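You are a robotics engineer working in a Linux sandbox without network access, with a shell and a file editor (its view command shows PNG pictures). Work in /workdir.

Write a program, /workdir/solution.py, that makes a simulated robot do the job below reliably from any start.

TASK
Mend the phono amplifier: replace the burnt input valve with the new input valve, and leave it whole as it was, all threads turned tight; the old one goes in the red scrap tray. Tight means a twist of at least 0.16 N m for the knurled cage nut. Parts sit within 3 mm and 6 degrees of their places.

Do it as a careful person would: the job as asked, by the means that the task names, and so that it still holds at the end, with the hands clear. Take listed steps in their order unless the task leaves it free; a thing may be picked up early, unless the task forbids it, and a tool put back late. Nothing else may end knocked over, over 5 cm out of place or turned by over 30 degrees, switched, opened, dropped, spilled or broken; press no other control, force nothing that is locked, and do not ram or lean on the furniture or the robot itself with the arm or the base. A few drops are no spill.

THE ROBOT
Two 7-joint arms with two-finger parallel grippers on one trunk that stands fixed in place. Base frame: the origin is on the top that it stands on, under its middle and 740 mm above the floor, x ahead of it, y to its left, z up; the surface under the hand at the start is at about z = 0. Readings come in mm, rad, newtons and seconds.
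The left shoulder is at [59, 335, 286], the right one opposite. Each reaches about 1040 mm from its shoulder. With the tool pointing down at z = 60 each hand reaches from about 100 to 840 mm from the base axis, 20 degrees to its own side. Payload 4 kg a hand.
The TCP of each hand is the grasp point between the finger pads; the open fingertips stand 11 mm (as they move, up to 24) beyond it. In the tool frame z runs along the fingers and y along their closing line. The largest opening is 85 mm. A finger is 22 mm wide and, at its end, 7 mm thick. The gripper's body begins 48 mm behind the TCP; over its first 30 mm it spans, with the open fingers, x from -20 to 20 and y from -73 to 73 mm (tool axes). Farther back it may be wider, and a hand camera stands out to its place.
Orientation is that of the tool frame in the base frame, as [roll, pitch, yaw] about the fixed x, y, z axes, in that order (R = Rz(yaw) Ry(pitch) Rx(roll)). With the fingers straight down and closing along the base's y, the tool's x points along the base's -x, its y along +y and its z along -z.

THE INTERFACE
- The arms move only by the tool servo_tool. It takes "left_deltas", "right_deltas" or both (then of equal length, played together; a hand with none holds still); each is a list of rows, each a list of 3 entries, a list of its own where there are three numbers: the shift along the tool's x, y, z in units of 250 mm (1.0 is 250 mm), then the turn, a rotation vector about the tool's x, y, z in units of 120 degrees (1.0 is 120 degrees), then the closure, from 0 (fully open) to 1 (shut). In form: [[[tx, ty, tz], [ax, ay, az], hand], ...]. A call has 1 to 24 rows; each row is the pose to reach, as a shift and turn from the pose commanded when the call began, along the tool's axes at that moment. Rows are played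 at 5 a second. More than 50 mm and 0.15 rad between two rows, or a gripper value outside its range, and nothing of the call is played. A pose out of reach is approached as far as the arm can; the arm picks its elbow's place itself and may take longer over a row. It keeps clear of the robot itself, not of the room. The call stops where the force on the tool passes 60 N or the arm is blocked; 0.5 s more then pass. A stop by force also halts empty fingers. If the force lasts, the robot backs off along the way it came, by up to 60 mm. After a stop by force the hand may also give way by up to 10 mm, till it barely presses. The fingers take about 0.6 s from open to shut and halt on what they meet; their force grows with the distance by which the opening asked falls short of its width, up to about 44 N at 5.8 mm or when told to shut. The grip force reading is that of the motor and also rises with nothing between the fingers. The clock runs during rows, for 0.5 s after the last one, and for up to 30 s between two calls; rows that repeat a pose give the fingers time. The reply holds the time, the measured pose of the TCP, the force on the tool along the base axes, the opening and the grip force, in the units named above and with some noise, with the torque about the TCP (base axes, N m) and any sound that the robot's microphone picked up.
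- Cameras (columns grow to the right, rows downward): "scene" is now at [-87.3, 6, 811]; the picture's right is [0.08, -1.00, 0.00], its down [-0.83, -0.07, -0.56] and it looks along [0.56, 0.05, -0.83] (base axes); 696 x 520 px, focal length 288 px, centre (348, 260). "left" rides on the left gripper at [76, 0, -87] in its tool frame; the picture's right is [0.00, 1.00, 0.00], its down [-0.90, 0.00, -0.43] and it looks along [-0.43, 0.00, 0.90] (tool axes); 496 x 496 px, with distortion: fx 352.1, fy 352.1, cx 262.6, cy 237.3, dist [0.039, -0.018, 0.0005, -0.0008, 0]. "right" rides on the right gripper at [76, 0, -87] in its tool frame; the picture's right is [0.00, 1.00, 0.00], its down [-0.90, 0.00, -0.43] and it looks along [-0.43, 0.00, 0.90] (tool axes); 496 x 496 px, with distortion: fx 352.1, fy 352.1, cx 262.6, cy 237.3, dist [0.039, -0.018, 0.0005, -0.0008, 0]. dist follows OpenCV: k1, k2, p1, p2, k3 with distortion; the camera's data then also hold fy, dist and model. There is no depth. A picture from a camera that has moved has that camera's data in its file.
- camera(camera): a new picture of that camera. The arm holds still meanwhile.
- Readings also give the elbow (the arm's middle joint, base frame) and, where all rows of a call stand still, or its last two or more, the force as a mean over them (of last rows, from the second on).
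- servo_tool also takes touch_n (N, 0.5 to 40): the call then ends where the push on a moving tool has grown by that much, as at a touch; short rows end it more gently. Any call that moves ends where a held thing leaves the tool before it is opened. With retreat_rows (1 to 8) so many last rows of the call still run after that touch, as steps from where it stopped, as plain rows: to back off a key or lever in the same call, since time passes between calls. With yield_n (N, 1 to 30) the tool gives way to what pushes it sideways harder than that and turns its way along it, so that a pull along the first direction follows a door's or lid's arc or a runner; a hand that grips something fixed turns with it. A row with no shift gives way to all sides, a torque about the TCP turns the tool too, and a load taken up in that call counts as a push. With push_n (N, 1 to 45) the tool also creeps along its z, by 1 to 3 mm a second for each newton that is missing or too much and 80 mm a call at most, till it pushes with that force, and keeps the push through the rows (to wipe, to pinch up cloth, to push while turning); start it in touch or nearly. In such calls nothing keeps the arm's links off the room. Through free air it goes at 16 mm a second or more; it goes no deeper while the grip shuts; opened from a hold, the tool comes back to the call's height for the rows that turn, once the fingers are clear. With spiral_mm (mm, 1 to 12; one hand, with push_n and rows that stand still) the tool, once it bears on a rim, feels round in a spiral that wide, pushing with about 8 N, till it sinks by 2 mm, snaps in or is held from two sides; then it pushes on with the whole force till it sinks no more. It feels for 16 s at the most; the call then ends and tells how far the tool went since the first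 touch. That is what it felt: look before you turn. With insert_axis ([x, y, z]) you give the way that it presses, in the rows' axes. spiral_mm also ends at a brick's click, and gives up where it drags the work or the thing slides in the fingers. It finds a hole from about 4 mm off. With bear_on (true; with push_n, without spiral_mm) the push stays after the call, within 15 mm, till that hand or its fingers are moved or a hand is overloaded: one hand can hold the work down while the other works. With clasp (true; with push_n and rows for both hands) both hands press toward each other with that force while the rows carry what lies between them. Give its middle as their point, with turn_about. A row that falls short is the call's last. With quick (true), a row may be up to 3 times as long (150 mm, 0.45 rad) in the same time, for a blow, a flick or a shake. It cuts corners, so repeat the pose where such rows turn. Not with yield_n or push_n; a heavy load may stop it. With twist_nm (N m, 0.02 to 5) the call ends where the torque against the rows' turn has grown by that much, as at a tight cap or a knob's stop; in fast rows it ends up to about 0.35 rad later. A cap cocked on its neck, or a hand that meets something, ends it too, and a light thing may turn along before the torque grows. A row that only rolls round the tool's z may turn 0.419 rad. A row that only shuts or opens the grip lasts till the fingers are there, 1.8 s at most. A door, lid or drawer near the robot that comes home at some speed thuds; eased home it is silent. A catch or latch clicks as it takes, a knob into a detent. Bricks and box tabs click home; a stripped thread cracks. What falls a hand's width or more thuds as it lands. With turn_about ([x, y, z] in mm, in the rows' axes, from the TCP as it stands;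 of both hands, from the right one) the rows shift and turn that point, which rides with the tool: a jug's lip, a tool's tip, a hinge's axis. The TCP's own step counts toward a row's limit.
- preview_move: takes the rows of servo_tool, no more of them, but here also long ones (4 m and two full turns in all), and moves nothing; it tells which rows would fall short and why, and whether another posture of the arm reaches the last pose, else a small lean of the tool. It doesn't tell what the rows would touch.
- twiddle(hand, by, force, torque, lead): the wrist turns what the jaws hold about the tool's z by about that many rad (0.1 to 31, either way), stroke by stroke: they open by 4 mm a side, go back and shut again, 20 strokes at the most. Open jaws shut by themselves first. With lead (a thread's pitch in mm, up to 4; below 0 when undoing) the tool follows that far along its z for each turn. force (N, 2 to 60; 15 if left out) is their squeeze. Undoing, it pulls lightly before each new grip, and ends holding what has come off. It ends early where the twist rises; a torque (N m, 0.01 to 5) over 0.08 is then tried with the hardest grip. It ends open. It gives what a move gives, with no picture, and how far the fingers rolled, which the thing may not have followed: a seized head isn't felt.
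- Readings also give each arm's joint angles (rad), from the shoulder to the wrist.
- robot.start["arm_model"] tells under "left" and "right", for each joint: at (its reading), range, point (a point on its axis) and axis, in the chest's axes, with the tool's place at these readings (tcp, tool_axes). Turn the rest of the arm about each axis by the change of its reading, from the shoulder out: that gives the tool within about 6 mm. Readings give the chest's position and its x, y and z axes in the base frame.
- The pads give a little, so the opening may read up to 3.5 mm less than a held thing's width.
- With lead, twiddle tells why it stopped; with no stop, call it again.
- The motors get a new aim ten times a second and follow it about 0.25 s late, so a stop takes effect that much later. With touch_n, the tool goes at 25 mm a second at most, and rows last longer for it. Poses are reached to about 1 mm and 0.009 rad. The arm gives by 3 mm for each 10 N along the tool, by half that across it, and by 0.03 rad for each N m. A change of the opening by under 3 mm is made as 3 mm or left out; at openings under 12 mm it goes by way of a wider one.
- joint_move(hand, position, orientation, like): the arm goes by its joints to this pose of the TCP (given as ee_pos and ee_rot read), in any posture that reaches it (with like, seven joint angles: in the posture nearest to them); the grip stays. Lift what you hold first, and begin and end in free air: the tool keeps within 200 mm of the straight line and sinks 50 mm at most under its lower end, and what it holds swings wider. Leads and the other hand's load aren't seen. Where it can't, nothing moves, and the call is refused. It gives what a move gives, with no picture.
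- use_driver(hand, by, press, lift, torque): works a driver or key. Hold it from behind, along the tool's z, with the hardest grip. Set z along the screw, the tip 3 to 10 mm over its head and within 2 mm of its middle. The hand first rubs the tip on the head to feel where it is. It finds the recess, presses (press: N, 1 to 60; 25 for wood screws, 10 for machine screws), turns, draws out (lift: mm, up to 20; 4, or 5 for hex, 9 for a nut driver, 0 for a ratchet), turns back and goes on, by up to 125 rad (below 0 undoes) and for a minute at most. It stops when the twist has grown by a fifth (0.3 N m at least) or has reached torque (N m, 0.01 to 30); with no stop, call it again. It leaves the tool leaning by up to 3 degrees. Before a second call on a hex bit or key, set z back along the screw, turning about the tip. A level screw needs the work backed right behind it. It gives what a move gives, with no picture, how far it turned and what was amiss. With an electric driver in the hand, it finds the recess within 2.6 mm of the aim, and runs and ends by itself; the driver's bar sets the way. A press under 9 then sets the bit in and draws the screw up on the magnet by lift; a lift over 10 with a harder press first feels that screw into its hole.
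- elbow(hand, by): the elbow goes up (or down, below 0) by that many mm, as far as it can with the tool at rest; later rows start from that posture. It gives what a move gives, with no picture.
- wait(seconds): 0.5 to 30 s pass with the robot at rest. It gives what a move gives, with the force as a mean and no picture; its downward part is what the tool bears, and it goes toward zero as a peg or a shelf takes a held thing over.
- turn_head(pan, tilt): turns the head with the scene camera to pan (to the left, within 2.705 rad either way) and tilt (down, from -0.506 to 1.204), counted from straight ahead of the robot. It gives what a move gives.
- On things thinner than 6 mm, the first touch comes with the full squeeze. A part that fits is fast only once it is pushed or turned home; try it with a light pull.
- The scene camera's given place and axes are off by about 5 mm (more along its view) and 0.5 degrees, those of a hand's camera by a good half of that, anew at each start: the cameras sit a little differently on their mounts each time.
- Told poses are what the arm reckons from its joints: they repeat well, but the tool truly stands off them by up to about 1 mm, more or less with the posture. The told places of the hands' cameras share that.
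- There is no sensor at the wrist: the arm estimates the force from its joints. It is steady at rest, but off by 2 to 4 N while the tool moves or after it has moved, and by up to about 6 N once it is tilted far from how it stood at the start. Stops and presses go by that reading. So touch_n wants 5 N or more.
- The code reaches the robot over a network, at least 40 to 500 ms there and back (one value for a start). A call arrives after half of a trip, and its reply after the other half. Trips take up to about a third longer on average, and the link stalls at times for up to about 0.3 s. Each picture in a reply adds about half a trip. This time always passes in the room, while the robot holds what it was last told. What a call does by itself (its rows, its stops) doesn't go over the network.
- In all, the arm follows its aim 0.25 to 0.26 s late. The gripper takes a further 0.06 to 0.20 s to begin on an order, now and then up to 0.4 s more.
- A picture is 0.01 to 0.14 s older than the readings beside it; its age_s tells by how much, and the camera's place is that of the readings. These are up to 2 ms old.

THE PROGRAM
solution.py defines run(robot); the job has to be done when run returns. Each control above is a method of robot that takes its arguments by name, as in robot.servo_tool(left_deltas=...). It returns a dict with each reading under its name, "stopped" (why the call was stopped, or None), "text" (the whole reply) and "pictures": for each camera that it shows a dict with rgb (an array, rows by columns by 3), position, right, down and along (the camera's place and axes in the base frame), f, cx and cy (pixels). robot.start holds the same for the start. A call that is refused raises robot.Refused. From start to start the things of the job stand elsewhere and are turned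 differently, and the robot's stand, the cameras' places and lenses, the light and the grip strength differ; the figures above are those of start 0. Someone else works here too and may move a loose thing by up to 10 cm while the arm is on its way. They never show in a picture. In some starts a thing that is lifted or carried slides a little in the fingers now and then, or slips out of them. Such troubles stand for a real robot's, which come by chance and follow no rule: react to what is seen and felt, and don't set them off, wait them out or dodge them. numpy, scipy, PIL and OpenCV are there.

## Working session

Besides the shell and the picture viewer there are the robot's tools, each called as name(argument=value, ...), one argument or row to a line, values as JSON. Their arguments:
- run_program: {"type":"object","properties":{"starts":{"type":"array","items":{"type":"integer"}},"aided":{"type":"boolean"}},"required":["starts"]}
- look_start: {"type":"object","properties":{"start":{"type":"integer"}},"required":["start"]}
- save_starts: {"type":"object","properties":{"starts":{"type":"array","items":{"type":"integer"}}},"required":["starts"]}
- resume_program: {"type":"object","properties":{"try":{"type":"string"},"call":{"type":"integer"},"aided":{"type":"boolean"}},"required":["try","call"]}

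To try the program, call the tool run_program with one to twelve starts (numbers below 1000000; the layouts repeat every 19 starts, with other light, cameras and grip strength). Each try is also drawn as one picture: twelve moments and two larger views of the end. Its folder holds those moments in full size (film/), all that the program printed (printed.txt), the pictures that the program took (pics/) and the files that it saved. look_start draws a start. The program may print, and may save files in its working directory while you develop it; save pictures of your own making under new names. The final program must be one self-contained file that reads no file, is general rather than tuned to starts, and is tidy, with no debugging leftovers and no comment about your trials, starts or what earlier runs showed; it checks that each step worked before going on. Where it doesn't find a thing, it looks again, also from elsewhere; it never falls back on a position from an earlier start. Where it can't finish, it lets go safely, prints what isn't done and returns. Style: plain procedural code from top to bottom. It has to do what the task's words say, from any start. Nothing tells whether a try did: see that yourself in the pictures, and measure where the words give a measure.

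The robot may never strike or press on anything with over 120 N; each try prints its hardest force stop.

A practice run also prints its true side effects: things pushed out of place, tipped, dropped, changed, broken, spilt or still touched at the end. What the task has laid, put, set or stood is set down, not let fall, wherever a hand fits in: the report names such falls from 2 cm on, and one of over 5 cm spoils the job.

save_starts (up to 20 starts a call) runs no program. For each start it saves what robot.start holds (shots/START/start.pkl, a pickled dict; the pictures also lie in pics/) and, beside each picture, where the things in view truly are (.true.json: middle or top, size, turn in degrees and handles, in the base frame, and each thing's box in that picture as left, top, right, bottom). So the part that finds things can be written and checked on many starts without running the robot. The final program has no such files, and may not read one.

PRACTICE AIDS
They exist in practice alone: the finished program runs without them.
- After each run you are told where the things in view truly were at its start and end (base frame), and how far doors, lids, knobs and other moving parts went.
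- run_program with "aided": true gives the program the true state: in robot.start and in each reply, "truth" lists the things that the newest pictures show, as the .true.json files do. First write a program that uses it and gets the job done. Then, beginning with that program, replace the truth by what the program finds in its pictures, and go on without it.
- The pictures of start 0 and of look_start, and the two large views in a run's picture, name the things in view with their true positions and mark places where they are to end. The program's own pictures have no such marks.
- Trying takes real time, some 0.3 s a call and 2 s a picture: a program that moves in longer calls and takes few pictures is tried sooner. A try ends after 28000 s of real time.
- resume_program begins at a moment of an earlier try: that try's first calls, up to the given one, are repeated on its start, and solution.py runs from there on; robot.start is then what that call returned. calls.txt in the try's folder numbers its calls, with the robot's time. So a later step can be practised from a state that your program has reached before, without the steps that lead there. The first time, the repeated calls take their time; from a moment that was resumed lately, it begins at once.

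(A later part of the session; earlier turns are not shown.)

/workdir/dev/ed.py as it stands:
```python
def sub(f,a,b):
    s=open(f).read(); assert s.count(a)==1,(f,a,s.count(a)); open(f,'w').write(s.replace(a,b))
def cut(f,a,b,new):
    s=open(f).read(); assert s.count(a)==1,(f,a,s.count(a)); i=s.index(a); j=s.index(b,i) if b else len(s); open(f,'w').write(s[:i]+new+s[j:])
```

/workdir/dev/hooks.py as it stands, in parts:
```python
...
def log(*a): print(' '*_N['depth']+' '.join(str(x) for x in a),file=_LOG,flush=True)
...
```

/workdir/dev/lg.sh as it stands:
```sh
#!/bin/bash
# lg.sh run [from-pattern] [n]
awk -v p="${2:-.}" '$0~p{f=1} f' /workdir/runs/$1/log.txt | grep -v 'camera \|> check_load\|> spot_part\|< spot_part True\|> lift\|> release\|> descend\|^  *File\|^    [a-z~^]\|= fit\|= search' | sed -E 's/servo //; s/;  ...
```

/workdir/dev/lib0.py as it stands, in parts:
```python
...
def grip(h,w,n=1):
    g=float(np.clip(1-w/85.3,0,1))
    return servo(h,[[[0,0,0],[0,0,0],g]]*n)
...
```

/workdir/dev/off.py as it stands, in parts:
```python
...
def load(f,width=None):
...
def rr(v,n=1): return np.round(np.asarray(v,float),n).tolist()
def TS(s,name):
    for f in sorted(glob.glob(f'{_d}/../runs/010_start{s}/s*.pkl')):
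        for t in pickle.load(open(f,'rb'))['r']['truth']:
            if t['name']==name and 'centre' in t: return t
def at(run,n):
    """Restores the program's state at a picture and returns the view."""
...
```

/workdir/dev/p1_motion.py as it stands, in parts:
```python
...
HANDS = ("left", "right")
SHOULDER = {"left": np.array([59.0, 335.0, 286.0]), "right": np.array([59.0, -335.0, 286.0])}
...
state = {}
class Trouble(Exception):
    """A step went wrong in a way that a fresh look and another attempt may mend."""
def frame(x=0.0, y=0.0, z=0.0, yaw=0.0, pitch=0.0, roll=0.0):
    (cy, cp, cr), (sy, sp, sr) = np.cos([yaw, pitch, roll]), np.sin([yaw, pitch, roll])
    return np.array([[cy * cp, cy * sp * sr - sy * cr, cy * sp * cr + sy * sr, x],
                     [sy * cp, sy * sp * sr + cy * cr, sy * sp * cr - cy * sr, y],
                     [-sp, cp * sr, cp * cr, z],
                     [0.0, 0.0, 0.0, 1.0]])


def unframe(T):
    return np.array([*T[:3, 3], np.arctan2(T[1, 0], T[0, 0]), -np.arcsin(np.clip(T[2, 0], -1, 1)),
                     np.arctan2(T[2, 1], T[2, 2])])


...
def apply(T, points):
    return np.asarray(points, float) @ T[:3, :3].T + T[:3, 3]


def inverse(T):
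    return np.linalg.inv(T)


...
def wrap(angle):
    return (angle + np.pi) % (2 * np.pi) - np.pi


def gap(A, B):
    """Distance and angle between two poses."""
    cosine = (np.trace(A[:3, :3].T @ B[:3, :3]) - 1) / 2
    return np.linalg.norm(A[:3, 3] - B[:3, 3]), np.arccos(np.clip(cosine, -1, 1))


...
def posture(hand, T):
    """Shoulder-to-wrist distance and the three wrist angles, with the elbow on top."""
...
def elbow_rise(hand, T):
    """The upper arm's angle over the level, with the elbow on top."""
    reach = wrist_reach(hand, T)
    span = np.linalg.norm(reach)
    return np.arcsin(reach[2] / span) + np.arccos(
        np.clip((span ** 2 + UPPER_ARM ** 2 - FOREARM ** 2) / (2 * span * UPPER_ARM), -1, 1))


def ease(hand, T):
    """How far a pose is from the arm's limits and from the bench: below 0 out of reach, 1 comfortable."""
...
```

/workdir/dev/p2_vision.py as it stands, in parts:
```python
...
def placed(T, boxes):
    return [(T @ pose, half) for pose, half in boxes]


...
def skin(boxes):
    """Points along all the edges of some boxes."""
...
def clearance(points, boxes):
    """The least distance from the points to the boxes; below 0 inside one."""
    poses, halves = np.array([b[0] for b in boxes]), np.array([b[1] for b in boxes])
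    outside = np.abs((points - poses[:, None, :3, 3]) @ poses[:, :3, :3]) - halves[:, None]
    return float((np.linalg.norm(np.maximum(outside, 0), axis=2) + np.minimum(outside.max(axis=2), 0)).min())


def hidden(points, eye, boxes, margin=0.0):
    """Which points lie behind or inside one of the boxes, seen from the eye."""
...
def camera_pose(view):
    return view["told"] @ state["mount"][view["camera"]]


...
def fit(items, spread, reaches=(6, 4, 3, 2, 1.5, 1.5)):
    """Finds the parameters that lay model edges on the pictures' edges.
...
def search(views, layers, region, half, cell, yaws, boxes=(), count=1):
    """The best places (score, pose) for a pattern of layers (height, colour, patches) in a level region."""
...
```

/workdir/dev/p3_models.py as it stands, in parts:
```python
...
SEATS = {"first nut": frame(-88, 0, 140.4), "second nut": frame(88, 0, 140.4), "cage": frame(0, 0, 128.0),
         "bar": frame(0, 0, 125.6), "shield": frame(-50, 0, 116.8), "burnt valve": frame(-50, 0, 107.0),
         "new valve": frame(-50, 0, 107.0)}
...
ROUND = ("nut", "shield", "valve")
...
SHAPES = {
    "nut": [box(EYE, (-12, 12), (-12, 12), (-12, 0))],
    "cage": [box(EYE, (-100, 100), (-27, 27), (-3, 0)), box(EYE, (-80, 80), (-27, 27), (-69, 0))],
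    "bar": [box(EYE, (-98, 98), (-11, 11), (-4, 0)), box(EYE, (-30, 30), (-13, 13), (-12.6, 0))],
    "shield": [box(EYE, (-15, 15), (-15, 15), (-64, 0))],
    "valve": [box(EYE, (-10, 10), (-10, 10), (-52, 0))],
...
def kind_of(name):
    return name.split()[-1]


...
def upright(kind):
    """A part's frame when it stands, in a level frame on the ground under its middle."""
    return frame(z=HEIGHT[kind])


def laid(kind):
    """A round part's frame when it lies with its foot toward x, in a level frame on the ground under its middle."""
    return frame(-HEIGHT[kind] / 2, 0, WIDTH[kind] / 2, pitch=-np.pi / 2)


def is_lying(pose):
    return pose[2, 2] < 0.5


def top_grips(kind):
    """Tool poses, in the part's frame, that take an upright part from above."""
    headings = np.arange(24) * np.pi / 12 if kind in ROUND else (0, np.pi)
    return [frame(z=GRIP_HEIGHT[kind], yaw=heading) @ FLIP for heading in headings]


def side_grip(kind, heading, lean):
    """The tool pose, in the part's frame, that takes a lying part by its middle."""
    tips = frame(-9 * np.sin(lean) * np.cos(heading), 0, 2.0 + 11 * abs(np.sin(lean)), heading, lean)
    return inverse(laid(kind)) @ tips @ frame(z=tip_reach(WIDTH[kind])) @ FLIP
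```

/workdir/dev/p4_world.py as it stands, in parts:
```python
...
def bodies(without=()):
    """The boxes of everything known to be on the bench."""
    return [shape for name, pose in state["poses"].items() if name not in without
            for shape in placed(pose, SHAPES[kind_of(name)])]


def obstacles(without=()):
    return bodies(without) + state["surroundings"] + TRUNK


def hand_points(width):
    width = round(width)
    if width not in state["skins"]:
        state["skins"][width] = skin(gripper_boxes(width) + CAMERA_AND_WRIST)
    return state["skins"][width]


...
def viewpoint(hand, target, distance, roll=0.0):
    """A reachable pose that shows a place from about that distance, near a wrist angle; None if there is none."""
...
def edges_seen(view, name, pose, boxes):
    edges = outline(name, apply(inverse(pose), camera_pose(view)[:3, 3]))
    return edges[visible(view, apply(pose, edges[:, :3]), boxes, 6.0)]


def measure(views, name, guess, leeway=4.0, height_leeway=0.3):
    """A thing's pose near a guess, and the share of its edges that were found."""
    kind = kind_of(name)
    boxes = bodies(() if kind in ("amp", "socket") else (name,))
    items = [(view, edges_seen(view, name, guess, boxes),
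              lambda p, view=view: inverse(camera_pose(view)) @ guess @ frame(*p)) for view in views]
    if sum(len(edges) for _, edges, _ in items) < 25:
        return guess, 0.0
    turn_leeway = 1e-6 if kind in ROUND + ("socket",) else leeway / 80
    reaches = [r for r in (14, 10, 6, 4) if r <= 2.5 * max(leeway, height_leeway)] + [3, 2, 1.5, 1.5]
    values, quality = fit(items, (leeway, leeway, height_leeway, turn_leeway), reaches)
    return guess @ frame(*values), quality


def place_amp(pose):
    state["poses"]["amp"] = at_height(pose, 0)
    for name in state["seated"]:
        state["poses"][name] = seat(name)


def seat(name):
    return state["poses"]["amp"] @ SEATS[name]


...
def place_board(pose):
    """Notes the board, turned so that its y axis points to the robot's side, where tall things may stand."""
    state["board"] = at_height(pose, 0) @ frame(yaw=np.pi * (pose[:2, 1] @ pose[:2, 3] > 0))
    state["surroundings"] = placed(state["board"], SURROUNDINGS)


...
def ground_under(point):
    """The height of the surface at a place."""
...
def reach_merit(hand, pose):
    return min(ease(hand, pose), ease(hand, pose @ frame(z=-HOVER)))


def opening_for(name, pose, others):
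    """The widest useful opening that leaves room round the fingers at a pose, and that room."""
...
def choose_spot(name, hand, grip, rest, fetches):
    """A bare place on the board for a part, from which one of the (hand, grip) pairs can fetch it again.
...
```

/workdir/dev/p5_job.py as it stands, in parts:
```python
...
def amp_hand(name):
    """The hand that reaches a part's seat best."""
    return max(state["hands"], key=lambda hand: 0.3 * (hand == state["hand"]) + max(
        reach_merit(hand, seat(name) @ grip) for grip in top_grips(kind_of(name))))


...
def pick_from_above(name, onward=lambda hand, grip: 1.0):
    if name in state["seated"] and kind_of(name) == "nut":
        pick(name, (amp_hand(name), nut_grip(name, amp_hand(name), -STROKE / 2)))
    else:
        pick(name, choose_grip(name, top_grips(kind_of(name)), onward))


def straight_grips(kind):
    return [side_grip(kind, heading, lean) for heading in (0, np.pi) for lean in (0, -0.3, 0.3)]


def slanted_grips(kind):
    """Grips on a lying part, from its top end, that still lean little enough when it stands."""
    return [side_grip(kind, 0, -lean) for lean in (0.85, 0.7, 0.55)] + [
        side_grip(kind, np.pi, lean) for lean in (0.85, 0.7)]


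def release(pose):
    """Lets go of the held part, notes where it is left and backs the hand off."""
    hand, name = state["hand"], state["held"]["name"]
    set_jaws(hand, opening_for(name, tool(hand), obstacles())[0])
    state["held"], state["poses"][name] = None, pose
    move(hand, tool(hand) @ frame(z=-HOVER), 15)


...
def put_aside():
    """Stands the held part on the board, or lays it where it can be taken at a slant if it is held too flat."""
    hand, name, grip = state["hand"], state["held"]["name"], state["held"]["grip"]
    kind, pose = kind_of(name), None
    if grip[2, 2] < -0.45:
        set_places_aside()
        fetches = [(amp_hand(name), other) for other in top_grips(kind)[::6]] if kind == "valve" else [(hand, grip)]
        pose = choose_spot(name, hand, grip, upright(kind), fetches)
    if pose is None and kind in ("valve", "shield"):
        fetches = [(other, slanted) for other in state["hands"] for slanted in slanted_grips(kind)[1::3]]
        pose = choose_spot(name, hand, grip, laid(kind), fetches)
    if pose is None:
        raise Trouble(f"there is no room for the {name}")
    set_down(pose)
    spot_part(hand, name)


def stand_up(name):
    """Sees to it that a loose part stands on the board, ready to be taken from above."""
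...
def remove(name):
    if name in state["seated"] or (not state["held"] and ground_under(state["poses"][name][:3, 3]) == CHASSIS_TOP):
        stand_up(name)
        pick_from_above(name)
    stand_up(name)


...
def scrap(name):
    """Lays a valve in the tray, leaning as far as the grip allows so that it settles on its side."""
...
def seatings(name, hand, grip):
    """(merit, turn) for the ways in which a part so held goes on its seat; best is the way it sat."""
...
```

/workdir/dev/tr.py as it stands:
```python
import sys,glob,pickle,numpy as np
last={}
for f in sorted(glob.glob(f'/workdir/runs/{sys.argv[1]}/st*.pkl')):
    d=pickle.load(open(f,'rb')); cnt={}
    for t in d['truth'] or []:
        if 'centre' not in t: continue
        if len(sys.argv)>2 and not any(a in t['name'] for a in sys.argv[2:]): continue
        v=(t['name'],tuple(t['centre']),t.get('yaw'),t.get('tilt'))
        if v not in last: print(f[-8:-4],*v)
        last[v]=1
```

View /tmp/m.png

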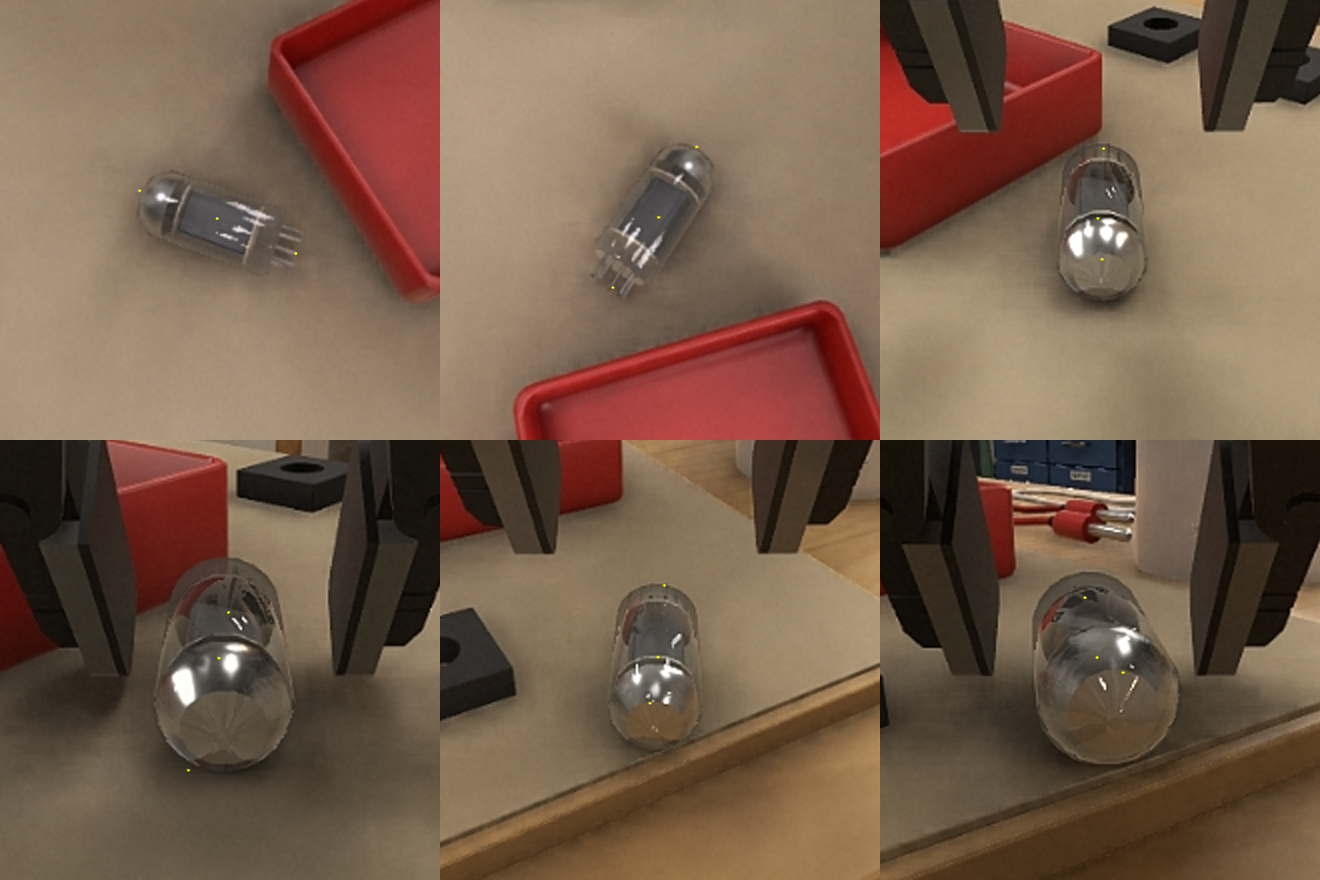

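```bash
cd /workdir/dev; ./lg.sh 014_start3 "> stand_up" 400 | grep -v "#\|> grasp\|> pick\|measure\|survey\|descend" | head -60; python tr.py 014_start3 new | head -20
```

```text
> stand_up new valve
 = choose_grip new valve None 
 = choose_grip new valve (left,[18.1,0,-30.5][-180,72.8,0]) 
    = match_lying new valve [543.5,182.8,21.2][28.5,-90,0] 
    = match_lying new valve [540.9,182,21.2][28.5,-90,0] 
  < grasp [17.5,0,-33.8][-180,72.8,0]
 = choose_spot new valve left [500.3,-155.1,21.2][-179.9,-90,0] cpu2.4
 > set_down [500.3,-155.1,21.2][-179.9,-90,0]
  = match_lying new valve None 
  !! Trouble the new valve isn't where it was
> recover
> find_part new valve
 = match_upright new valve None 
 = match_lying new valve [489.6,-153.5,21.2][-179.5,-90,0] 
< find_part [489.6,-153.5,21.2][-179.5,-90,0]
> stand_up new valve
 = choose_grip new valve (right,[18.1,0,-18.1][0,58.5,0]^) 
    = match_lying new valve [482.9,-151.7,21.2][-173.5,-90,0] 
    = match_lying new valve [444.2,-159.1,21.2][6.5,-90,0] 
  < grasp [18,0,20.4][0,58.5,0]^
 = choose_grip cage (right,[0,0,7][180,0,0]^) 
 = choose_spot cage right [544.2,-215.1,80][0,0,0] 
 = choose_grip bar (right,[0,0,13][180,0,0]^) 
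 = choose_spot bar right [418,184.8,23.6][75,0,0] 
 = choose_grip shield (right,[0,0,3][180,0,0]^) 
 = choose_spot shield right [530.1,-115.1,75][90,0,0] 
 = choose_spot new valve right None 
 = choose_spot new valve right [656.1,-21.1,21.2][90,-90,0] cpu1.9
 > set_down [656.1,-21.1,21.2][90,-90,0]
  = match_lying new valve [656.6,-58.1,21.2][89,-90,0] 
 = choose_grip new valve (right,[17.3,0,-16.2][0,49.9,0]^) 
    = match_lying new valve [657.5,-54.1,21.2][93,-90,0] 
    = match_lying new valve [656.5,-49.5,21.2][96.5,-90,0] 
  < grasp [17.2,0,-12][0,49.9,0]^
 = choose_spot new valve right None 
 = choose_spot new valve right [656.1,-1.1,21.2][90,-90,0] cpu1.7
 > set_down [656.1,-1.1,21.2][90,-90,0]
  = match_lying new valve [656.3,-6.6,21.2][91.5,-90,0] 
 = choose_grip new valve (right,[17.3,0,-16.2][0,49.9,0]^) 
    = match_lying new valve [656.5,-6.1,21.2][92,-90,0] 
    = match_lying new valve [656.4,-3.5,21.2][95,-90,0] 
  < grasp [16.8,0,-13.9][0,49.9,0]^
 = choose_spot new valve right None 
 = choose_spot new valve right [656.1,-1.1,21.2][90,-90,0] cpu2.0
 > set_down [656.1,-1.1,21.2][90,-90,0]
  = match_lying new valve [656.8,-4.1,21.2][91.5,-90,0] 
 = choose_grip new valve (right,[17.3,0,-16.2][0,49.9,0]^) 
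    = match_lying new valve [656.5,-3.5,21.2][92,-90,0] 
    = match_lying new valve [656.3,0,21.2][95,-90,0] 
  < grasp [18,0,-12.7][0,49.9,0]^
 !! Trouble the new valve can't be stood up
> recover
   in hand [-21.3,0,-5.6][0,-49.9,0] q0.40 n19
> stand_up new valve
 = choose_spot new valve right None 
 = choose_spot new valve right [670.3,0.5,21.2][90,-90,0] cpu1.7
 > set_down [670.3,0.5,21.2][90,-90,0]
  = match_lying new valve [671,-4,21.2][91.5,-90,0] 
 = choose_grip new valve (right,[17.3,0,-16.2][0,49.9,0]^) 
    = match_lying new valve [671.4,-3.4,21.2][93.5,-90,0] 
0006 new input valve (570.0, 198.0, 21.0) -60.0 92
0045 new input valve (570.0, 199.0, 46.0) -60.0 92
0049 new input valve (467.0, -155.0, 45.0) 91.0 91
0054 new input valve (466.0, -154.0, 21.0) 91.0 92
0079 new input valve (465.0, -153.0, 46.0) 98.0 91
0082 new input valve (656.0, -41.0, 46.0) 1.0 91
0087 new input valve (656.0, -43.0, 21.0) 1.0 92
0094 new input valve (656.0, -43.0, 46.0) 3.0 92
0096 new input valve (655.0, 5.0, 46.0) 0.0 92
0101 new input valve (656.0, 5.0, 21.0) 0.0 92
0108 new input valve (656.0, 5.0, 46.0) 2.0 92
0110 new input valve (655.0, 7.0, 46.0) 0.0 92
0115 new input valve (656.0, 8.0, 21.0) 0.0 92
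0122 new input valve (656.0, 7.0, 47.0) 3.0 92
0124 new input valve (656.0, 7.0, 87.0) 3.0 92
0127 new input valve (594.0, -163.0, 294.0) 100.0 52
0129 new input valve (565.0, 9.0, 296.0) 116.0 46
0131 new input valve (544.0, 160.0, 297.0) 126.0 41
0133 new input valve (513.0, 287.0, 289.0) 133.0 29
0136 new input valve (670.0, 7.0, 47.0) 1.0 92
```

```bash
cd /workdir/dev; cat > t21.py <<'E'
from off import *
v=at('014_start3',94)
state['bare']=ndimage.distance_transform_edt(np.pad(np.ones((159,359),bool),1))*2
name='new valve'; hand='right'; grip=state['held']['grip']; print(rr(grip,2)); print(state['spots'].keys(), amp_hand(name))
rest=upright('valve'); print((rest@grip)[2,2])
fetches = [(amp_hand(name), other) for other in top_grips('valve')[::6]]
print(choose_spot(name,hand,grip,rest,fetches))
pts=hand_points(36.5)
for yaw in np.arange(0,6.28,np.pi/6):
    pose=frame(620,-100,11,yaw)@rest
    print(rr(yaw),rr(reach_merit(hand,pose@grip),2),rr(posture(hand,pose@grip),2),[rr(clearance(apply(pose@grip@frame(z=-b),pts),obstacles((name,)))) for b in (0,55)], rr([reach_merit(h,pose@g) for h,g in fetches],2))
E
python t21.py
```

```text
[[-0.64, -0.0, -0.76, 17.2], [0.0, 1.0, 0.0, 0.0], [0.76, 0.0, -0.64, -12.03], [0.0, 0.0, 0.0, 1.0]]
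dict_keys(['cage', 'bar', 'shield']) right
-0.644217687237691
None
0.0 -2.35 [848.53, 0.3, 2.36, 2.74] [7.8, 46.8] [-0.62, 0.29, 1.0, 1.0]
0.5 -2.55 [861.08, -0.1, 2.4, -3.01] [8.2, 43.9] [-0.96, 0.79, 1.0, 0.56]
1.0 -1.98 [825.2, -0.47, 2.29, -2.51] [6.1, 32.4] [-0.31, 1.0, 1.0, 0.01]
1.6 -1.21 [744.77, -0.71, 2.06, -2.12] [-23.8, -14.9] [0.29, 1.0, 1.0, -0.62]
2.1 -0.44 [629.67, -0.86, 1.32, -2.28] [-18.3, -23.4] [0.79, 1.0, 0.56, -0.96]
2.6 -0.33 [498.74, -1.37, 0.86, -2.48] [-19.9, -26.0] [1.0, 1.0, 0.01, -0.31]
3.1 -0.91 [388.65, -2.35, 0.71, -2.95] [-17.0, -4.0] [1.0, 1.0, -0.62, 0.29]
3.7 -1.99 [359.97, 2.9, 0.75, 3.1] [6.8, 5.4] [1.0, 0.56, -0.96, 0.79]
4.2 -0.55 [435.99, 1.83, 0.73, 2.71] [11.6, 43.3] [1.0, 0.01, -0.31, 1.0]
4.7 -0.31 [562.46, 1.07, 1.06, 2.35] [11.1, 43.3] [1.0, -0.62, 0.29, 1.0]
5.2 -0.69 [688.88, 0.74, 1.61, 2.24] [7.8, 43.3] [0.56, -0.96, 0.79, 1.0]
5.8 -1.39 [788.86, 0.61, 2.18, 2.3] [7.8, 43.3] [0.01, -0.31, 1.0, 1.0]
```

```bash
cd /workdir/dev; ls old; grep -n -A12 "def side_grip\|def slanted\|def stand_up\|def ready" old/p*.py | cut -c1-190 | head -90; grep -h "choose_grip new valve\|choose_spot new valve" ../runs/013*/log.txt | head -20
```

```text
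p1_motion.py
p2_vision.py
p3_models.py
p4_world.py
p5_job.py
old/p3_models.py:102:def side_grip(kind, heading, lean):
old/p3_models.py-103-    """The tool pose, in the part's frame, that takes a lying part by its middle."""
old/p3_models.py-104-    tips = frame(-9 * np.sin(lean) * np.cos(heading), 0, 2.0 + 11 * abs(np.sin(lean)), heading, lean)
old/p3_models.py-105-    return inverse(laid(kind)) @ tips @ frame(z=tip_reach(WIDTH[kind])) @ FLIP
old/p3_models.py-106-
old/p3_models.py-107-
--
old/p5_job.py:82:def stand_up(name):
old/p5_job.py-83-    """Stands a lying round part on its foot, laying it down elsewhere first if the slanted grip doesn't fit."""
old/p5_job.py-84-    kind = kind_of(name)
old/p5_job.py-85-    slanted = [side_grip(kind, np.pi, lean) for lean in (0.87, 0.78, 0.96)]
old/p5_job.py-86-    for _ in range(3):
old/p5_job.py-87-        choice = choose_grip(name, slanted, least_room=4)
old/p5_job.py-88-        if choice:
old/p5_job.py-89-            lift(name, choice[0], grasp(name, *choice), 5)
old/p5_job.py-90-            put_aside(upright(kind), amp_hand(name), top_grips(kind)[::4])
old/p5_job.py-91-            return
old/p5_job.py-92-        choice = choose_grip(name, [side_grip(kind, heading, lean) for heading in (0, np.pi) for lean in (0, -0.3, 0.3)])
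old/p5_job.py-93-        if not choice:
old/p5_job.py-94-            raise Trouble(f"no hand can get at the {name}")
 = choose_grip new valve None 
 = choose_grip new valve (left,[18.1, -0.0, -30.5][-180.0, 72.8, 0.0]) 
 = choose_spot new valve left left None cpu1.1
 = choose_grip new valve None 
 = choose_grip new valve (right,[15.9, 0.0, -26.0][-63.4, 90.0, 116.6]) 
 = choose_grip new valve (left,[16.7, 0.0, -15.3][180.0, -45.3, 0.0]^) 
 = choose_spot new valve left left [578.3, 37.4, 63.0][75.6, -0.0, 0.0] cpu3.7
 = choose_grip new valve (left,[0.0, 0.0, 3.0][0.0, -0.0, 0.0]^) 
 = choose_grip new valve None 
 = choose_grip new valve (right,[15.9, 0.0, -26.0][180.0, -90.0, 180.0]) 
 = choose_spot new valve right right [694.1, -94.8, 21.2][-44.9, -90.0, 0.0] cpu1.6
 = choose_grip new valve (right,[16.7, 0.0, -15.3][180.0, -45.3, 0.0]^) 
 = choose_spot new valve right right [613.4, -14.3, 63.0][135.1, -0.0, 0.0] cpu4.4
 = choose_grip new valve (right,[0.0, 0.0, 3.0][0.0, -0.0, 0.0]^) 
```

```bash
cd /workdir/dev; cat > /tmp/e.py <<'E'
import sys; sys.path.insert(0,'/workdir/dev')
from ed import *
cut('p4_world.py','def measure(views','def place_amp','''def measure(views, name, guess, leeway=4.0, height_leeway=0.3):
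    """A thing's pose near a guess, and the share of its edges that were found."""
    kind = kind_of(name)
    boxes = bodies(() if kind in ("amp", "socket") else (name,))
    pivot = frame(*guess[:3, 3])

    def moved(values):
        return pivot @ frame(*values) @ inverse(pivot) @ guess

    items = [(view, edges_seen(view, name, guess, boxes), lambda p, view=view: inverse(camera_pose(view)) @ moved(p))
             for view in views]
    if sum(len(edges) for _, edges, _ in items) < 25:
        return guess, 0.0
    turn_leeway = 1e-6 if kind in ROUND + ("socket",) and not is_lying(guess) else leeway / 80
    reaches = [r for r in (14, 10, 6, 4) if r <= 2.5 * max(leeway, height_leeway)] + [3, 2, 1.5, 1.5]
    values, quality = fit(items, (leeway, leeway, height_leeway, turn_leeway), reaches)
    return moved(values), quality


''')
E
python /tmp/e.py; cat > t22.py <<'E'
from off import *
import re
rng=np.random.default_rng(0)
for run in ['014_start13','014_start3','014_start0','014_start1','014_start2','014_start4']:
    L=open(f'../runs/{run}/log.txt').read().split('\n')
    ns=[int(re.search(r'#(\d+)',L[i+1]).group(1)) for i,l in enumerate(L) if '> spot_part' in l]
    seen=set()
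    for n in ns[:9]:
        v=at(run,n); t=[t for t in v['truth'] if 'new' in t['name']]
        if not t: continue
        t=t[0]; c=np.array(t['centre']); P=frame(c[0],c[1],c[2]-10.25,np.radians(t['yaw']+90))@laid('valve')
        s=camera_pose(v)[:3,3]-c; ang=np.degrees(np.arccos(s[2]/np.linalg.norm(s)))*np.sign(s@P[:3,2])
        k=(round(ang/8),round(np.linalg.norm(s)/20))
        if k in seen: continue
        seen.add(k); out=[]
        for d in [(0,0,0),(2,2,.04),(-2,2,-.05),(-3,-2,.05),(10,0,0),(-10,0,0),(0,10,0),(0,0,np.pi)]:
            G=P@inverse(laid('valve'))@frame(d[0],d[1],0,d[2])@laid('valve')
            Q,q=measure([v],'new valve',G,3); e=unframe(laid('valve')@inverse(P)@Q@inverse(laid('valve')))
            out.append('%4.1f,%4.1f,%2.0f/%.2f'%(e[0],e[1],np.degrees(e[3]),q) if len(out)<4 else '%.0f/%.2f'%(np.hypot(*e[:2]),q))
        print(run[4:],n,'a%.0f d%.0f'%(ang,np.linalg.norm(s)),' '.join(out))
E
python t22.py
```

```text
start13 40 a55 d177  0.2,-1.2,-1/0.62  1.7, 0.2, 3/0.44 -1.0, 2.2,-1/0.31 -1.6,-1.6, 1/0.44 12/0.32 9/0.40 8/0.24 2/0.55
start13 42 a64 d120  0.4,-1.2,-1/0.55 -0.5, 1.3, 4/0.31 -2.3, 1.5,-3/0.24  0.1,-1.2,-1/0.54 11/0.28 11/0.26 9/0.17 1/0.44
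start13 55 a62 d169 -1.7, 0.0,-1/0.57 -1.6, 0.4, 1/0.57 -0.9, 0.2,-1/0.52 -3.8,-1.6, 1/0.35 13/0.33 10/0.33 9/0.17 1/0.60
start13 57 a72 d119 -1.9, 0.4, 0/0.55 -1.7, 0.3, 1/0.55 -1.9, 1.5,-4/0.23 -2.6,-1.4, 1/0.32 9/0.34 10/0.43 10/0.16 1/0.53
start13 69 a52 d163 -1.6,-0.2,-0/0.57 -1.2, 0.0, 0/0.54 -1.7,-0.3,-1/0.58 -3.1,-2.0, 3/0.35 11/0.35 10/0.39 9/0.18 0/0.55
start3 40 a-42 d178 -0.2,-0.3,-0/0.50  0.6, 1.1, 4/0.39 -0.4,-0.2,-1/0.43 -0.4,-0.3, 1/0.46 10/0.39 8/0.24 9/0.18 0/0.58
start3 42 a-50 d126  0.4, 0.3, 0/0.46  0.6, 0.5, 1/0.41 -1.4, 0.9,-3/0.34 -4.0,-1.2, 2/0.27 9/0.34 9/0.33 11/0.17 1/0.56
start3 74 a56 d175  0.6, 0.5,-1/0.49  0.9, 0.5, 0/0.49 -0.6, 0.4,-2/0.46  0.6,-0.3, 3/0.43 12/0.30 12/0.26 10/0.14 2/0.47
start3 76 a66 d119 -0.5, 0.6,-1/0.43 -0.6, 0.7,-1/0.43 -0.5, 0.6,-1/0.46 -0.8,-0.8, 3/0.29 10/0.29 9/0.23 11/0.16 2/0.41
start3 87 a55 d169 -1.5,-0.9, 1/0.49  0.2,-0.3,-2/0.42 -4.2, 1.7,-3/0.30 -1.4,-0.9, 1/0.48 12/0.28 9/0.31 12/0.21 1/0.60
start3 89 a64 d166 -1.6,-1.4,-1/0.48  1.0,-0.3,-1/0.47 -0.5, 0.5,-3/0.39 -1.9,-1.4,-0/0.46 10/0.29 8/0.35 9/0.24 2/0.55
start3 91 a74 d112 -1.3,-0.1, 2/0.45 -1.0,-0.1, 2/0.48 -2.8, 1.7,-4/0.26 -0.9,-1.4,-0/0.37 9/0.38 6/0.35 10/0.18 3/0.47
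start0 39 a25 d168 -0.0, 1.0, 1/0.51 -0.0, 1.0, 1/0.50 -0.6, 2.0,-3/0.34 -3.8,-3.3, 3/0.31 10/0.35 10/0.22 9/0.18 1/0.41
start0 41 a35 d120  0.1, 0.9, 0/0.55  0.2, 0.8, 1/0.50 -0.2, 1.9,-3/0.34 -4.7,-2.4, 4/0.27 10/0.30 10/0.22 11/0.20 2/0.42
start0 57 a55 d177  0.8,-0.1,-1/0.57  1.1, 0.1, 0/0.57  0.4,-0.0,-2/0.60 -0.0, 0.2, 1/0.52 10/0.24 9/0.31 10/0.17 2/0.51
start0 59 a65 d123  0.0,-0.5,-1/0.47  0.2,-0.4,-0/0.48 -1.4, 0.6,-3/0.28 -0.4,-0.5,-0/0.44 11/0.29 9/0.28 9/0.14 3/0.51
start1 39 a-42 d185 -0.2,-0.5,-0/0.38  2.7, 1.1, 3/0.32 -1.7,-0.4,-1/0.44 -3.6,-1.8, 5/0.28 10/0.26 9/0.33 11/0.19 1/0.58
start1 41 a-51 d135 -0.4,-1.3,-0/0.39  2.2, 2.5, 4/0.21 -2.2, 0.3,-2/0.31 -2.3,-2.0, 3/0.32 9/0.27 11/0.29 10/0.17 2/0.45
start1 56 a56 d182 -0.8, 0.4,-0/0.55  0.5, 0.2,-0/0.59 -0.9, 0.1,-2/0.55 -2.1,-0.8, 4/0.31 12/0.37 8/0.34 10/0.25 1/0.57
start1 70 a64 d123 -0.4, 0.4, 0/0.54 -0.4, 0.5, 0/0.53 -0.5, 0.5, 0/0.51 -1.7,-0.5, 2/0.28 10/0.24 9/0.27 10/0.15 3/0.50
start2 39 a64 d227  1.0, 0.2,-0/0.70  1.2, 0.3, 0/0.68  0.2, 0.2,-2/0.63 -5.2,-1.2, 4/0.41 2/0.62 6/0.42 11/0.26 3/0.63
start2 57 a64 d178  0.5, 0.3,-1/0.58  0.7, 0.6, 0/0.64  0.2, 0.3,-2/0.62 -2.9,-0.8, 2/0.33 3/0.54 6/0.44 11/0.18 4/0.63
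start2 59 a73 d119 -0.3, 0.3,-1/0.52 -0.1, 1.4, 3/0.48 -0.2, 1.1, 2/0.50 -1.7,-1.6, 3/0.24 12/0.30 8/0.25 11/0.21 1/0.50
start2 75 a-56 d179  0.0,-1.1,-0/0.67  3.5, 1.4, 3/0.46 -1.0,-0.0,-5/0.45 -3.4,-1.4, 2/0.47 12/0.43 6/0.44 10/0.29 1/0.66
start2 87 a57 d181  1.3,-0.7,-0/0.61  1.3,-0.7, 0/0.61 -2.4, 0.1,-5/0.35 -0.2,-0.6, 1/0.63 9/0.40 8/0.44 9/0.29 4/0.55
start2 100 a54 d169  0.4,-1.3,-0/0.61  2.0,-0.9,-0/0.57 -2.1, 1.6,-4/0.39  0.4,-0.8, 1/0.64 9/0.37 9/0.31 10/0.28 2/0.55
start2 102 a65 d120  0.3,-0.7, 1/0.58  2.7, 1.1, 2/0.31 -0.5, 1.1,-3/0.30 -1.9,-1.0, 2/0.39 10/0.31 10/0.33 10/0.25 3/0.53
start4 39 a-41 d184 -0.6, 0.1,-0/0.48 -0.6, 0.6, 2/0.47 -0.7, 0.1,-1/0.49 -0.7,-0.0, 1/0.41 8/0.33 9/0.33 11/0.18 0/0.57
start4 41 a-50 d131 -0.0, 0.4,-0/0.45 -0.2, 0.4, 1/0.50 -2.0, 0.9,-3/0.30 -2.1,-0.9, 3/0.33 10/0.34 10/0.36 11/0.20 0/0.54
start4 57 a55 d186  0.6,-0.2,-0/0.59  0.7,-0.2, 0/0.59  0.3, 0.3,-2/0.58 -0.4,-0.3, 1/0.58 14/0.41 8/0.42 10/0.17 1/0.50
start4 72 a63 d128 -0.8,-0.6,-1/0.51  1.0, 0.0,-0/0.45  0.2, 0.5,-4/0.35 -1.6,-1.4, 3/0.33 11/0.26 9/0.31 12/0.20 2/0.55
start4 84 a51 d177  1.9,-0.0,-0/0.53  2.1, 0.1,-0/0.54 -1.8, 2.8,-1/0.33 -1.2,-2.1, 2/0.30 9/0.27 7/0.31 11/0.18 4/0.58
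```

```bash
cd /workdir/dev; cat > /tmp/e.py <<'E'
import sys; sys.path.insert(0,'/workdir/dev')
from ed import *
cut('p5_job.py','def straight_grips','def release','''def straight_grips(kind):
    """Grips on a lying part that leave the camera a steep view of it."""
    return [side_grip(kind, heading, lean) for heading in (0, np.pi) for lean in (0, 0.3, 0.55)]


def slanted_grips(kind):
    """Grips on a lying part, from its top end, that still lean little enough when it stands."""
    return [side_grip(kind, np.pi, lean) for lean in (0.8, 0.9, 0.7)]


''')
sub('p5_job.py','for other in state["hands"] for slanted in slanted_grips(kind)[1::3]]','for other in state["hands"] for slanted in slanted_grips(kind)[:1]]')
E
python /tmp/e.py; cat ../summ.py; ls ../shots/0 ../shots/0/pics; python - <<'E'
import json,glob
for f in glob.glob('/workdir/shots/14/pics/*.true.json'):
    d=json.load(open(f)); L=d if isinstance(d,list) else d.get('things',d)
    print(f,[ (t['name'],t.get('centre'),t.get('yaw')) for t in L if any(k in t['name'] for k in ('board','tray','new','chassis','cage','block','rest','stand'))])
E
```

```text
import json,pickle,glob
for s in range(19):
    d=pickle.load(open(f'shots/{s}/start.pkl','rb'))
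    seen=[];out={}
    for c in ['scene','left','right']:
        for t in json.load(open(f'shots/{s}/pics/000_{c}.true.json'))['things']:
            if 'size' not in t: print('   ??',t); continue
            k=(t['name'],tuple(t.get('centre',t.get('top'))))
            if k in seen: continue
            seen.append(k)
            out[t['name']]=(tuple(int(x) for x in k[1][:2]),t['yaw'])
    g=lambda n:out.pop(n,None)
    print(s,'ch',g('phono amplifier chassis'),'new',g('new input valve'),'tray',g('red scrap tray'),'leaf',g('phono amplifier leaflet'),'board',g('beige work board'),[k for k in out if 'valve' not in k and 'nut' not in k and 'tray' not in k], 'L',[int(x) for x in d['left_ee_pos']],'R',[int(x) for x in d['right_ee_pos']])
../shots/0:
pics
start.pkl

../shots/0/pics:
000_left.json
000_left.png
000_left.true.json
000_right.json
000_right.png
000_right.true.json
000_scene.json
000_scene.png
000_scene.true.json
/workdir/shots/14/pics/000_scene.true.json [('phono amplifier chassis', [343.0, -121.0, 74.0], 8.0), ('valve cage', [346.0, -143.0, 93.0], 8.0), ('new input valve', [604.0, -96.0, 10.0], 128.0), ('knurled cage nut', [259.0, -155.0, 134.0], 8.0), ('knurled cage nut', [433.0, -131.0, 134.0], 8.0), ('red scrap tray', None, 45.0), ('beige work board', [427.0, -17.0, 10.0], 45.0), ('scrap tray', [601.0, 177.0, 25.0], 45.0)]
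/workdir/shots/14/pics/000_right.true.json [('phono amplifier chassis', [343.0, -121.0, 74.0], 8.0), ('valve cage', [346.0, -143.0, 93.0], 8.0), ('new input valve', [604.0, -96.0, 10.0], 128.0), ('knurled cage nut', [259.0, -155.0, 134.0], 8.0), ('knurled cage nut', [433.0, -131.0, 134.0], 8.0), ('red scrap tray', None, 45.0), ('beige work board', [427.0, -17.0, 10.0], 45.0), ('scrap tray', [601.0, 177.0, 25.0], 45.0)]
/workdir/shots/14/pics/000_left.true.json [('phono amplifier chassis', [343.0, -121.0, 74.0], 8.0), ('valve cage', [346.0, -143.0, 93.0], 8.0), ('new input valve', [604.0, -96.0, 10.0], 128.0), ('knurled cage nut', [259.0, -155.0, 134.0], 8.0), ('knurled cage nut', [433.0, -131.0, 134.0], 8.0), ('red scrap tray', None, 45.0), ('beige work board', [427.0, -17.0, 10.0], 45.0), ('scrap tray', [601.0, 177.0, 25.0], 45.0)]
```

```bash
cd /workdir/dev; cat > plan.py <<'E'
import off; from off import *
import time
G=vars(off)
def truth(s):
    out={}
    for c in ['scene','left','right']:
        for t in json.load(open(f'../shots/{s}/pics/000_{c}.true.json'))['things']:
            if 'size' in t: out[t['name']]=(np.array(t.get('centre',t.get('top'))),np.radians(t['yaw']))
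    if 'new input valve' not in out:
        t=TS(s,'new input valve'); out['new input valve']=(np.array(t['centre']),np.radians(t['yaw']))
    return out
def setup(s,valve=None):
    t=truth(s); state.clear()
    state.update({"reading": {}, "tool": {}, "skins": {}, "hands": [], "hand": "left", "held": None,"asked": {h: 85 for h in HANDS}, "poses": {}, "spots": {}, "lost": {},"seated": set(SEATS) - {"new valve"}})
    c,y=t['beige work board']; place_board(frame(*c[:2],0,y)); c,y=t['red scrap tray']; state['poses']['tray']=frame(*c[:2],0,y)
    c,y=t['phono amplifier chassis']; place_amp(frame(*c[:2],0,y)@frame(0,-22.5))
    for i,u in enumerate((-230,-170,170,230)):
        P=state['board']@frame(u,-105)
        if clearance(skin(placed(P,SHAPES['block'])),bodies())>0: state['poses'][f'{i} block']=P
    d={h: gap(frame(*SHOULDER[h]), state["poses"]["tray"])[0] for h in HANDS}
    for h in sorted(HANDS, key=lambda h: -abs(d[h] - 520)):
        if viewpoint(h,apply(state['poses']['amp'],(0,15,110)),290) is not None: state['hands'].append(h); state['hand']=h
    x,y=np.meshgrid(np.arange(-180,181)*2.,np.arange(-80,81)*2.); pts=apply(state['board'],np.column_stack([x.ravel(),y.ravel(),np.full(x.size,15.)]))
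    bare=~hidden(pts,pts.mean(0)+[0,0,3000],bodies(),3).reshape(x.shape)
    state['bare']=ndimage.distance_transform_edt(np.pad(bare[1:-1,1:-1],1))*2
    c,y=valve or t['new input valve']; state['poses']['new valve']=frame(*c[:2],ground_under(c),y+np.pi/2)@laid('valve')
OUT=[]
def pick(name,choice):
    if choice is None: raise Trouble('no hand '+name)
    h,g=choice; P=state['poses'][name]
    OUT.append('%s:%s%.1f/%.0f'%(name[:3],h[0].upper(),reach_merit(h,P@g),opening_for(name,P@g,obstacles((name,)))[1])+('~%.0f'%np.degrees(np.arccos(-(P@g)[2,2])) if is_lying(P) else ''))
    state['hand']=h; state['held']={'name':name,'grip':g}; state['seated'].discard(name); state['poses'].pop(name); state['spots'].pop(name,None)
def set_down(pose,leeway=0):
    OUT[-1]+='>%.1f'%reach_merit(state['hand'],pose@state['held']['grip'])+('L' if is_lying(pose) else ''); state['poses'][state['held']['name']]=pose; state['held']=None
def refit(name):
    stand_up(name); pick_from_above(name, lambda hand, grip: max(seatings(name, hand, grip))[0])
    OUT[-1]+='=%.1f'%max(seatings(name,state['hand'],state['held']['grip']))[0]; state['held']=None; state['seated'].add(name); state['poses'][name]=seat(name)
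G.update(pick=pick,set_down=set_down,spot_part=lambda *a:None)
def whole(s,valve=None,only=False):
    setup(s,valve); OUT.clear(); t=time.time(); covers = ["first nut", "second nut", "cage", "bar", "shield"]
    try:
        stand_up('new valve')
        if not only:
            for n in covers: remove(n)
            scrap('burnt valve')
            for n in ['new valve']+covers[::-1]: refit(n)
    except Trouble as e: OUT.append('!!!!! '+str(e))
    print(s,len(state['hands']),' '.join(OUT),'%.0fs'%(time.time()-t),flush=True)
if __name__=='__main__':
    for s in map(int,sys.argv[1:]): whole(s)
E
(python plan.py 0 1 2 3 4 5 6 7 8 9 > /tmp/a.txt 2>&1 & python plan.py 10 11 12 13 14 15 16 17 18 > /tmp/b.txt 2>&1; wait); cat /tmp/a.txt /tmp/b.txt
```

```text
0 2 new:L1.0/1~0 !!!!! there is no room for the new valve 1s
1 2 new:R0.5/5~17 !!!!! there is no room for the new valve 1s
2 2 new:L1.0/11~0>0.2L new:L0.2/10~40>1.0 fir:L0.4/4>1.0 sec:L0.7/4>1.0 cag:L1.0/21>1.0 bar:L1.0/10>1.0 shi:L0.8/12>0.7 bur:L0.8/18>1.0 new:L1.0/13=0.8 shi:L0.7/36=0.8 bar:L1.0/12=1.0 cag:L1.0/24=1.0 sec:L1.0/12=0.7 fir:L1.0/12=0.4 12s
3 2 new:L1.0/5~0 !!!!! there is no room for the new valve 1s
4 2 new:R0.7/11~0 !!!!! there is no room for the new valve 1s
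5 2 new:L1.0/11~0 !!!!! there is no room for the new valve 1s
6 2 new:L1.0/5~0 !!!!! there is no room for the new valve 1s
7 2 new:L1.0/11~0 !!!!! there is no room for the new valve 1s
8 2 new:L0.7/0~0 !!!!! there is no room for the new valve 1s
9 2 new:L1.0/-1~0>0.3L new:R0.1/10~40>1.0 fir:R0.9/4>1.0 sec:L0.6/4>1.0 cag:L0.9/21>0.9 bar:L0.8/10>1.0 shi:L0.7/12>0.9 bur:L0.8/18>1.0 new:L1.0/21=0.8 shi:L0.9/13=0.7 bar:L1.0/12=0.8 cag:L0.9/21=0.9 sec:L0.9/12=0.6 fir:R1.0/12=0.9 10s
10 2 new:R1.0/4~17 !!!!! there is no room for the new valve 1s
11 2 new:L1.0/11~0>0.2L new:R0.2/11~40>0.6 fir:R0.9/4>0.8 sec:R0.5/4>0.9 cag:R1.0/21>1.0 bar:R1.0/10>0.7 shi:R1.0/10>1.0 bur:R1.0/11>1.0 new:R1.0/25=1.0 shi:R1.0/21=1.0 bar:R0.7/12=1.0 cag:R1.0/68=1.0 sec:R0.9/12=0.5 fir:R0.8/10=0.9 10s
12 2 new:R1.0/11~0 !!!!! there is no room for the new valve 1s
13 2 new:R0.8/10~0 !!!!! there is no room for the new valve 1s
14 2 new:R1.0/0~0 !!!!! there is no room for the new valve 1s
15 2 new:R0.9/4~17 !!!!! there is no room for the new valve 1s
16 2 new:L0.2/11~40>0.8 fir:L0.6/4>1.0 sec:L0.6/4>1.0 cag:L1.0/21>1.0 bar:L1.0/10>0.9 shi:L1.0/10>0.8 bur:L1.0/11>1.0 new:L1.0/20=0.9 shi:L0.8/33=0.9 bar:L0.9/12=1.0 cag:L1.0/30=1.0 sec:L1.0/12=0.6 fir:L1.0/12=0.6 10s
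17 2 new:L1.0/2~0 !!!!! there is no room for the new valve 1s
18 2 new:L1.0/11~0>0.2L new:L0.2/11~40>1.0 fir:L0.8/4>1.0 sec:L0.9/4>1.0 cag:L1.0/21>0.8 bar:L1.0/10>1.0 shi:L1.0/12>0.6 bur:L1.0/18>1.0 new:L1.0/25=1.0 shi:L0.6/29=1.0 bar:L1.0/12=1.0 cag:L0.8/50=1.0 sec:L1.0/12=0.9 fir:L1.0/12=0.8 12s
```

```bash
cd /workdir/dev; grep -h -A7 "choose_grip new valve (.*-45.3" ../runs/013*/log.txt ../runs/012*/log.txt | grep "#.*serv" | sed -E 's/F \[[^]]*\] Tz [-0-9.]* //' | cut -c1-170; python - <<'E'
import pickle
d=pickle.load(open('/workdir/shots/0/start.pkl','rb')); print(d['arm_model']['left']['range'])
E
cat > t23.py <<'E'
from off import *
def terms(hand,T):
    span,q5,q6,q7=posture(hand,T)
    return span,q5,q6,q7,elbow_rise(hand,T)
for nm,g in (('up 0.8',side_grip('valve',np.pi,0.8)),('down .7',side_grip('valve',0,-0.7))):
  for r in (300,380,460,540,620,700):
    best=[]
    for rest in (laid('valve'),upright('valve')):
        o=[(ease('left',T),np.degrees(wrap(np.arctan2(T[1,2],T[0,2]))),*terms('left',T)) for y in np.radians(np.arange(0,360,5)) for T in [frame(59+r,335,11,y)@rest@g]]
        best.append(rr(max(o),2))
    print(nm,r,best)
E
python t23.py
```

```text
  #38 t104 servo l 21  [507.6, -26.7, 76.6][81.1, 44.7, -0.2] w 36.8 g 0.0 q [-1.1, 0.3, 1.2] el22 
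  #53 t120 servo r 8  [702.9, -104.0, 88.7][-92.0, -7.8, 8.5] w 36.4 g 0.1 q [-0.4, 0.6, 0.9] el29 
  #54 t122 servo r 8  [694.6, -95.3, 85.1][-136.9, 1.1, 23.1] w 36.4 g 0.2 q [-0.2, 0.6, -0.1] el32 
  #55 t124 servo r 8  [685.2, -86.0, 80.3][-178.9, 25.4, 24.3] w 36.4 g 0.2 q [0.2, 0.6, -1.0] el31 
  #56 t126 servo r 7  [677.2, -77.7, 76.9][135.6, 44.8, 0.4] w 36.4 g 0.1 q [0.4, 0.5, -1.8] el27 
  #50 t114 servo l 24  [312.7, -279.0, 81.7][92.8, 28.0, -0.5] w 36.3 g 0.1 q [-0.5, 0.6, -0.0] 
  #51 t117 servo l 9  [320.7, -271.8, 80.0][44.2, 44.8, -0.1] w 36.3 g 0.0 q [-1.3, 0.6, 1.2] ['the left upper arm leant on something, up to 42 N', 'hardest press of base
  #52 t118 servo l 1  [317.9, -272.1, 77.5][44.0, 44.8, -0.2] w 36.3 g 0.1 q [-1.3, 0.6, 1.2] ['the left upper arm leant on something, up to 39 N', 'hardest press of base
  #52 t116 servo r 24  [510.7, 16.4, 93.7][-85.7, 34.7, 0.2] w 36.0 g 0.2 q [-0.7, -0.1, 1.3] 
  #53 t119 servo r 9  [517.3, 9.5, 76.1][-45.3, 44.6, -0.4] w 36.0 g 0.0 q [-0.9, 0.1, 1.9] 
  #52 t136 servo l 24  [498.0, -143.8, 113.6][98.1, 31.8, 0.4] w 36.3 g 0.1 q [-0.8, 0.5, 0.4] 
  #53 t140 servo l 11  [510.7, -132.9, 82.4][44.9, 44.3, -0.8] w 36.3 g 0.0 q [-1.3, 0.5, 1.6] ['the left upper arm leant on something, up to 52 N', 'hardest press of bas
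  #54 t141 servo l 1  [508.3, -133.7, 77.9][46.1, 44.9, 0.2] w 36.3 g 0.1 q [-1.3, 0.5, 1.6] ['the left upper arm leant on something, up to 59 N', 'hardest press of base,
  #37 t94 servo r 24  [511.7, 51.1, 78.8][135.5, 43.1, -0.2] w 36.4 g 0.0 q [0.6, 0.2, -1.9] 
  #38 t95 servo r 1  [510.8, 53.7, 77.2][130.0, 44.6, 0.1] w 36.4 g 0.0 q [0.7, 0.2, -1.9] 
[[-3.05433, 3.05433], [-2.19911, 2.19911], [-3.05433, 3.05433], [0.03491, 2.53073], [-3.05433, 3.05433], [-2.04204, 2.04204], [-3.05433, 3.05433]]
up 0.8 300 [[-0.55, 50.0, 235.54, 1.69, 0.79, -2.72, 0.69], [1.0, 175.0, 531.52, 0.03, 1.4, -0.03, 0.6]]
up 0.8 380 [[-0.62, 95.0, 463.65, 0.73, 1.08, 2.76, 0.65], [1.0, 135.0, 568.27, 0.34, 1.44, -0.32, 0.55]]
up 0.8 460 [[-0.48, 85.0, 498.11, 0.85, 1.08, 2.61, 0.61], [1.0, 100.0, 550.1, 0.65, 1.25, -0.57, 0.57]]
up 0.8 540 [[-0.34, 70.0, 510.75, 1.04, 0.97, 2.47, 0.6], [1.0, 80.0, 549.65, 0.86, 1.1, -0.74, 0.57]]
up 0.8 620 [[-0.22, -55.0, 523.61, -1.24, 0.83, -2.34, 0.58], [1.0, 55.0, 523.02, 1.19, 0.82, -0.86, 0.61]]
up 0.8 700 [[-0.11, 45.0, 561.21, 1.3, 0.72, 2.14, 0.53], [0.91, -40.0, 543.53, -1.35, 0.63, 1.03, 0.58]]
down .7 300 [[1.0, 175.0, 508.49, 0.03, 1.28, -0.03, 0.64], [-0.59, -50.0, 241.09, -1.58, 0.83, 2.74, 0.66]]
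down .7 380 [[1.0, 160.0, 580.75, 0.15, 1.46, -0.16, 0.53], [-0.6, 35.0, 229.0, 2.08, 1.01, -2.73, 0.65]]
down .7 460 [[1.0, 110.0, 566.61, 0.54, 1.27, -0.56, 0.56], [-0.53, 85.0, 507.16, 0.86, 1.16, 2.63, 0.59]]
down .7 540 [[1.0, 80.0, 544.21, 0.83, 1.03, -0.79, 0.59], [-0.41, 70.0, 513.67, 1.07, 1.04, 2.52, 0.58]]
down .7 620 [[1.0, 55.0, 528.78, 1.11, 0.76, -0.96, 0.61], [-0.31, -60.0, 541.38, -1.19, 0.96, -2.37, 0.54]]
down .7 700 [[0.94, -30.0, 529.66, -1.43, 0.44, 1.14, 0.61], [-0.22, 50.0, 572.44, 1.29, 0.85, 2.21, 0.5]]
```

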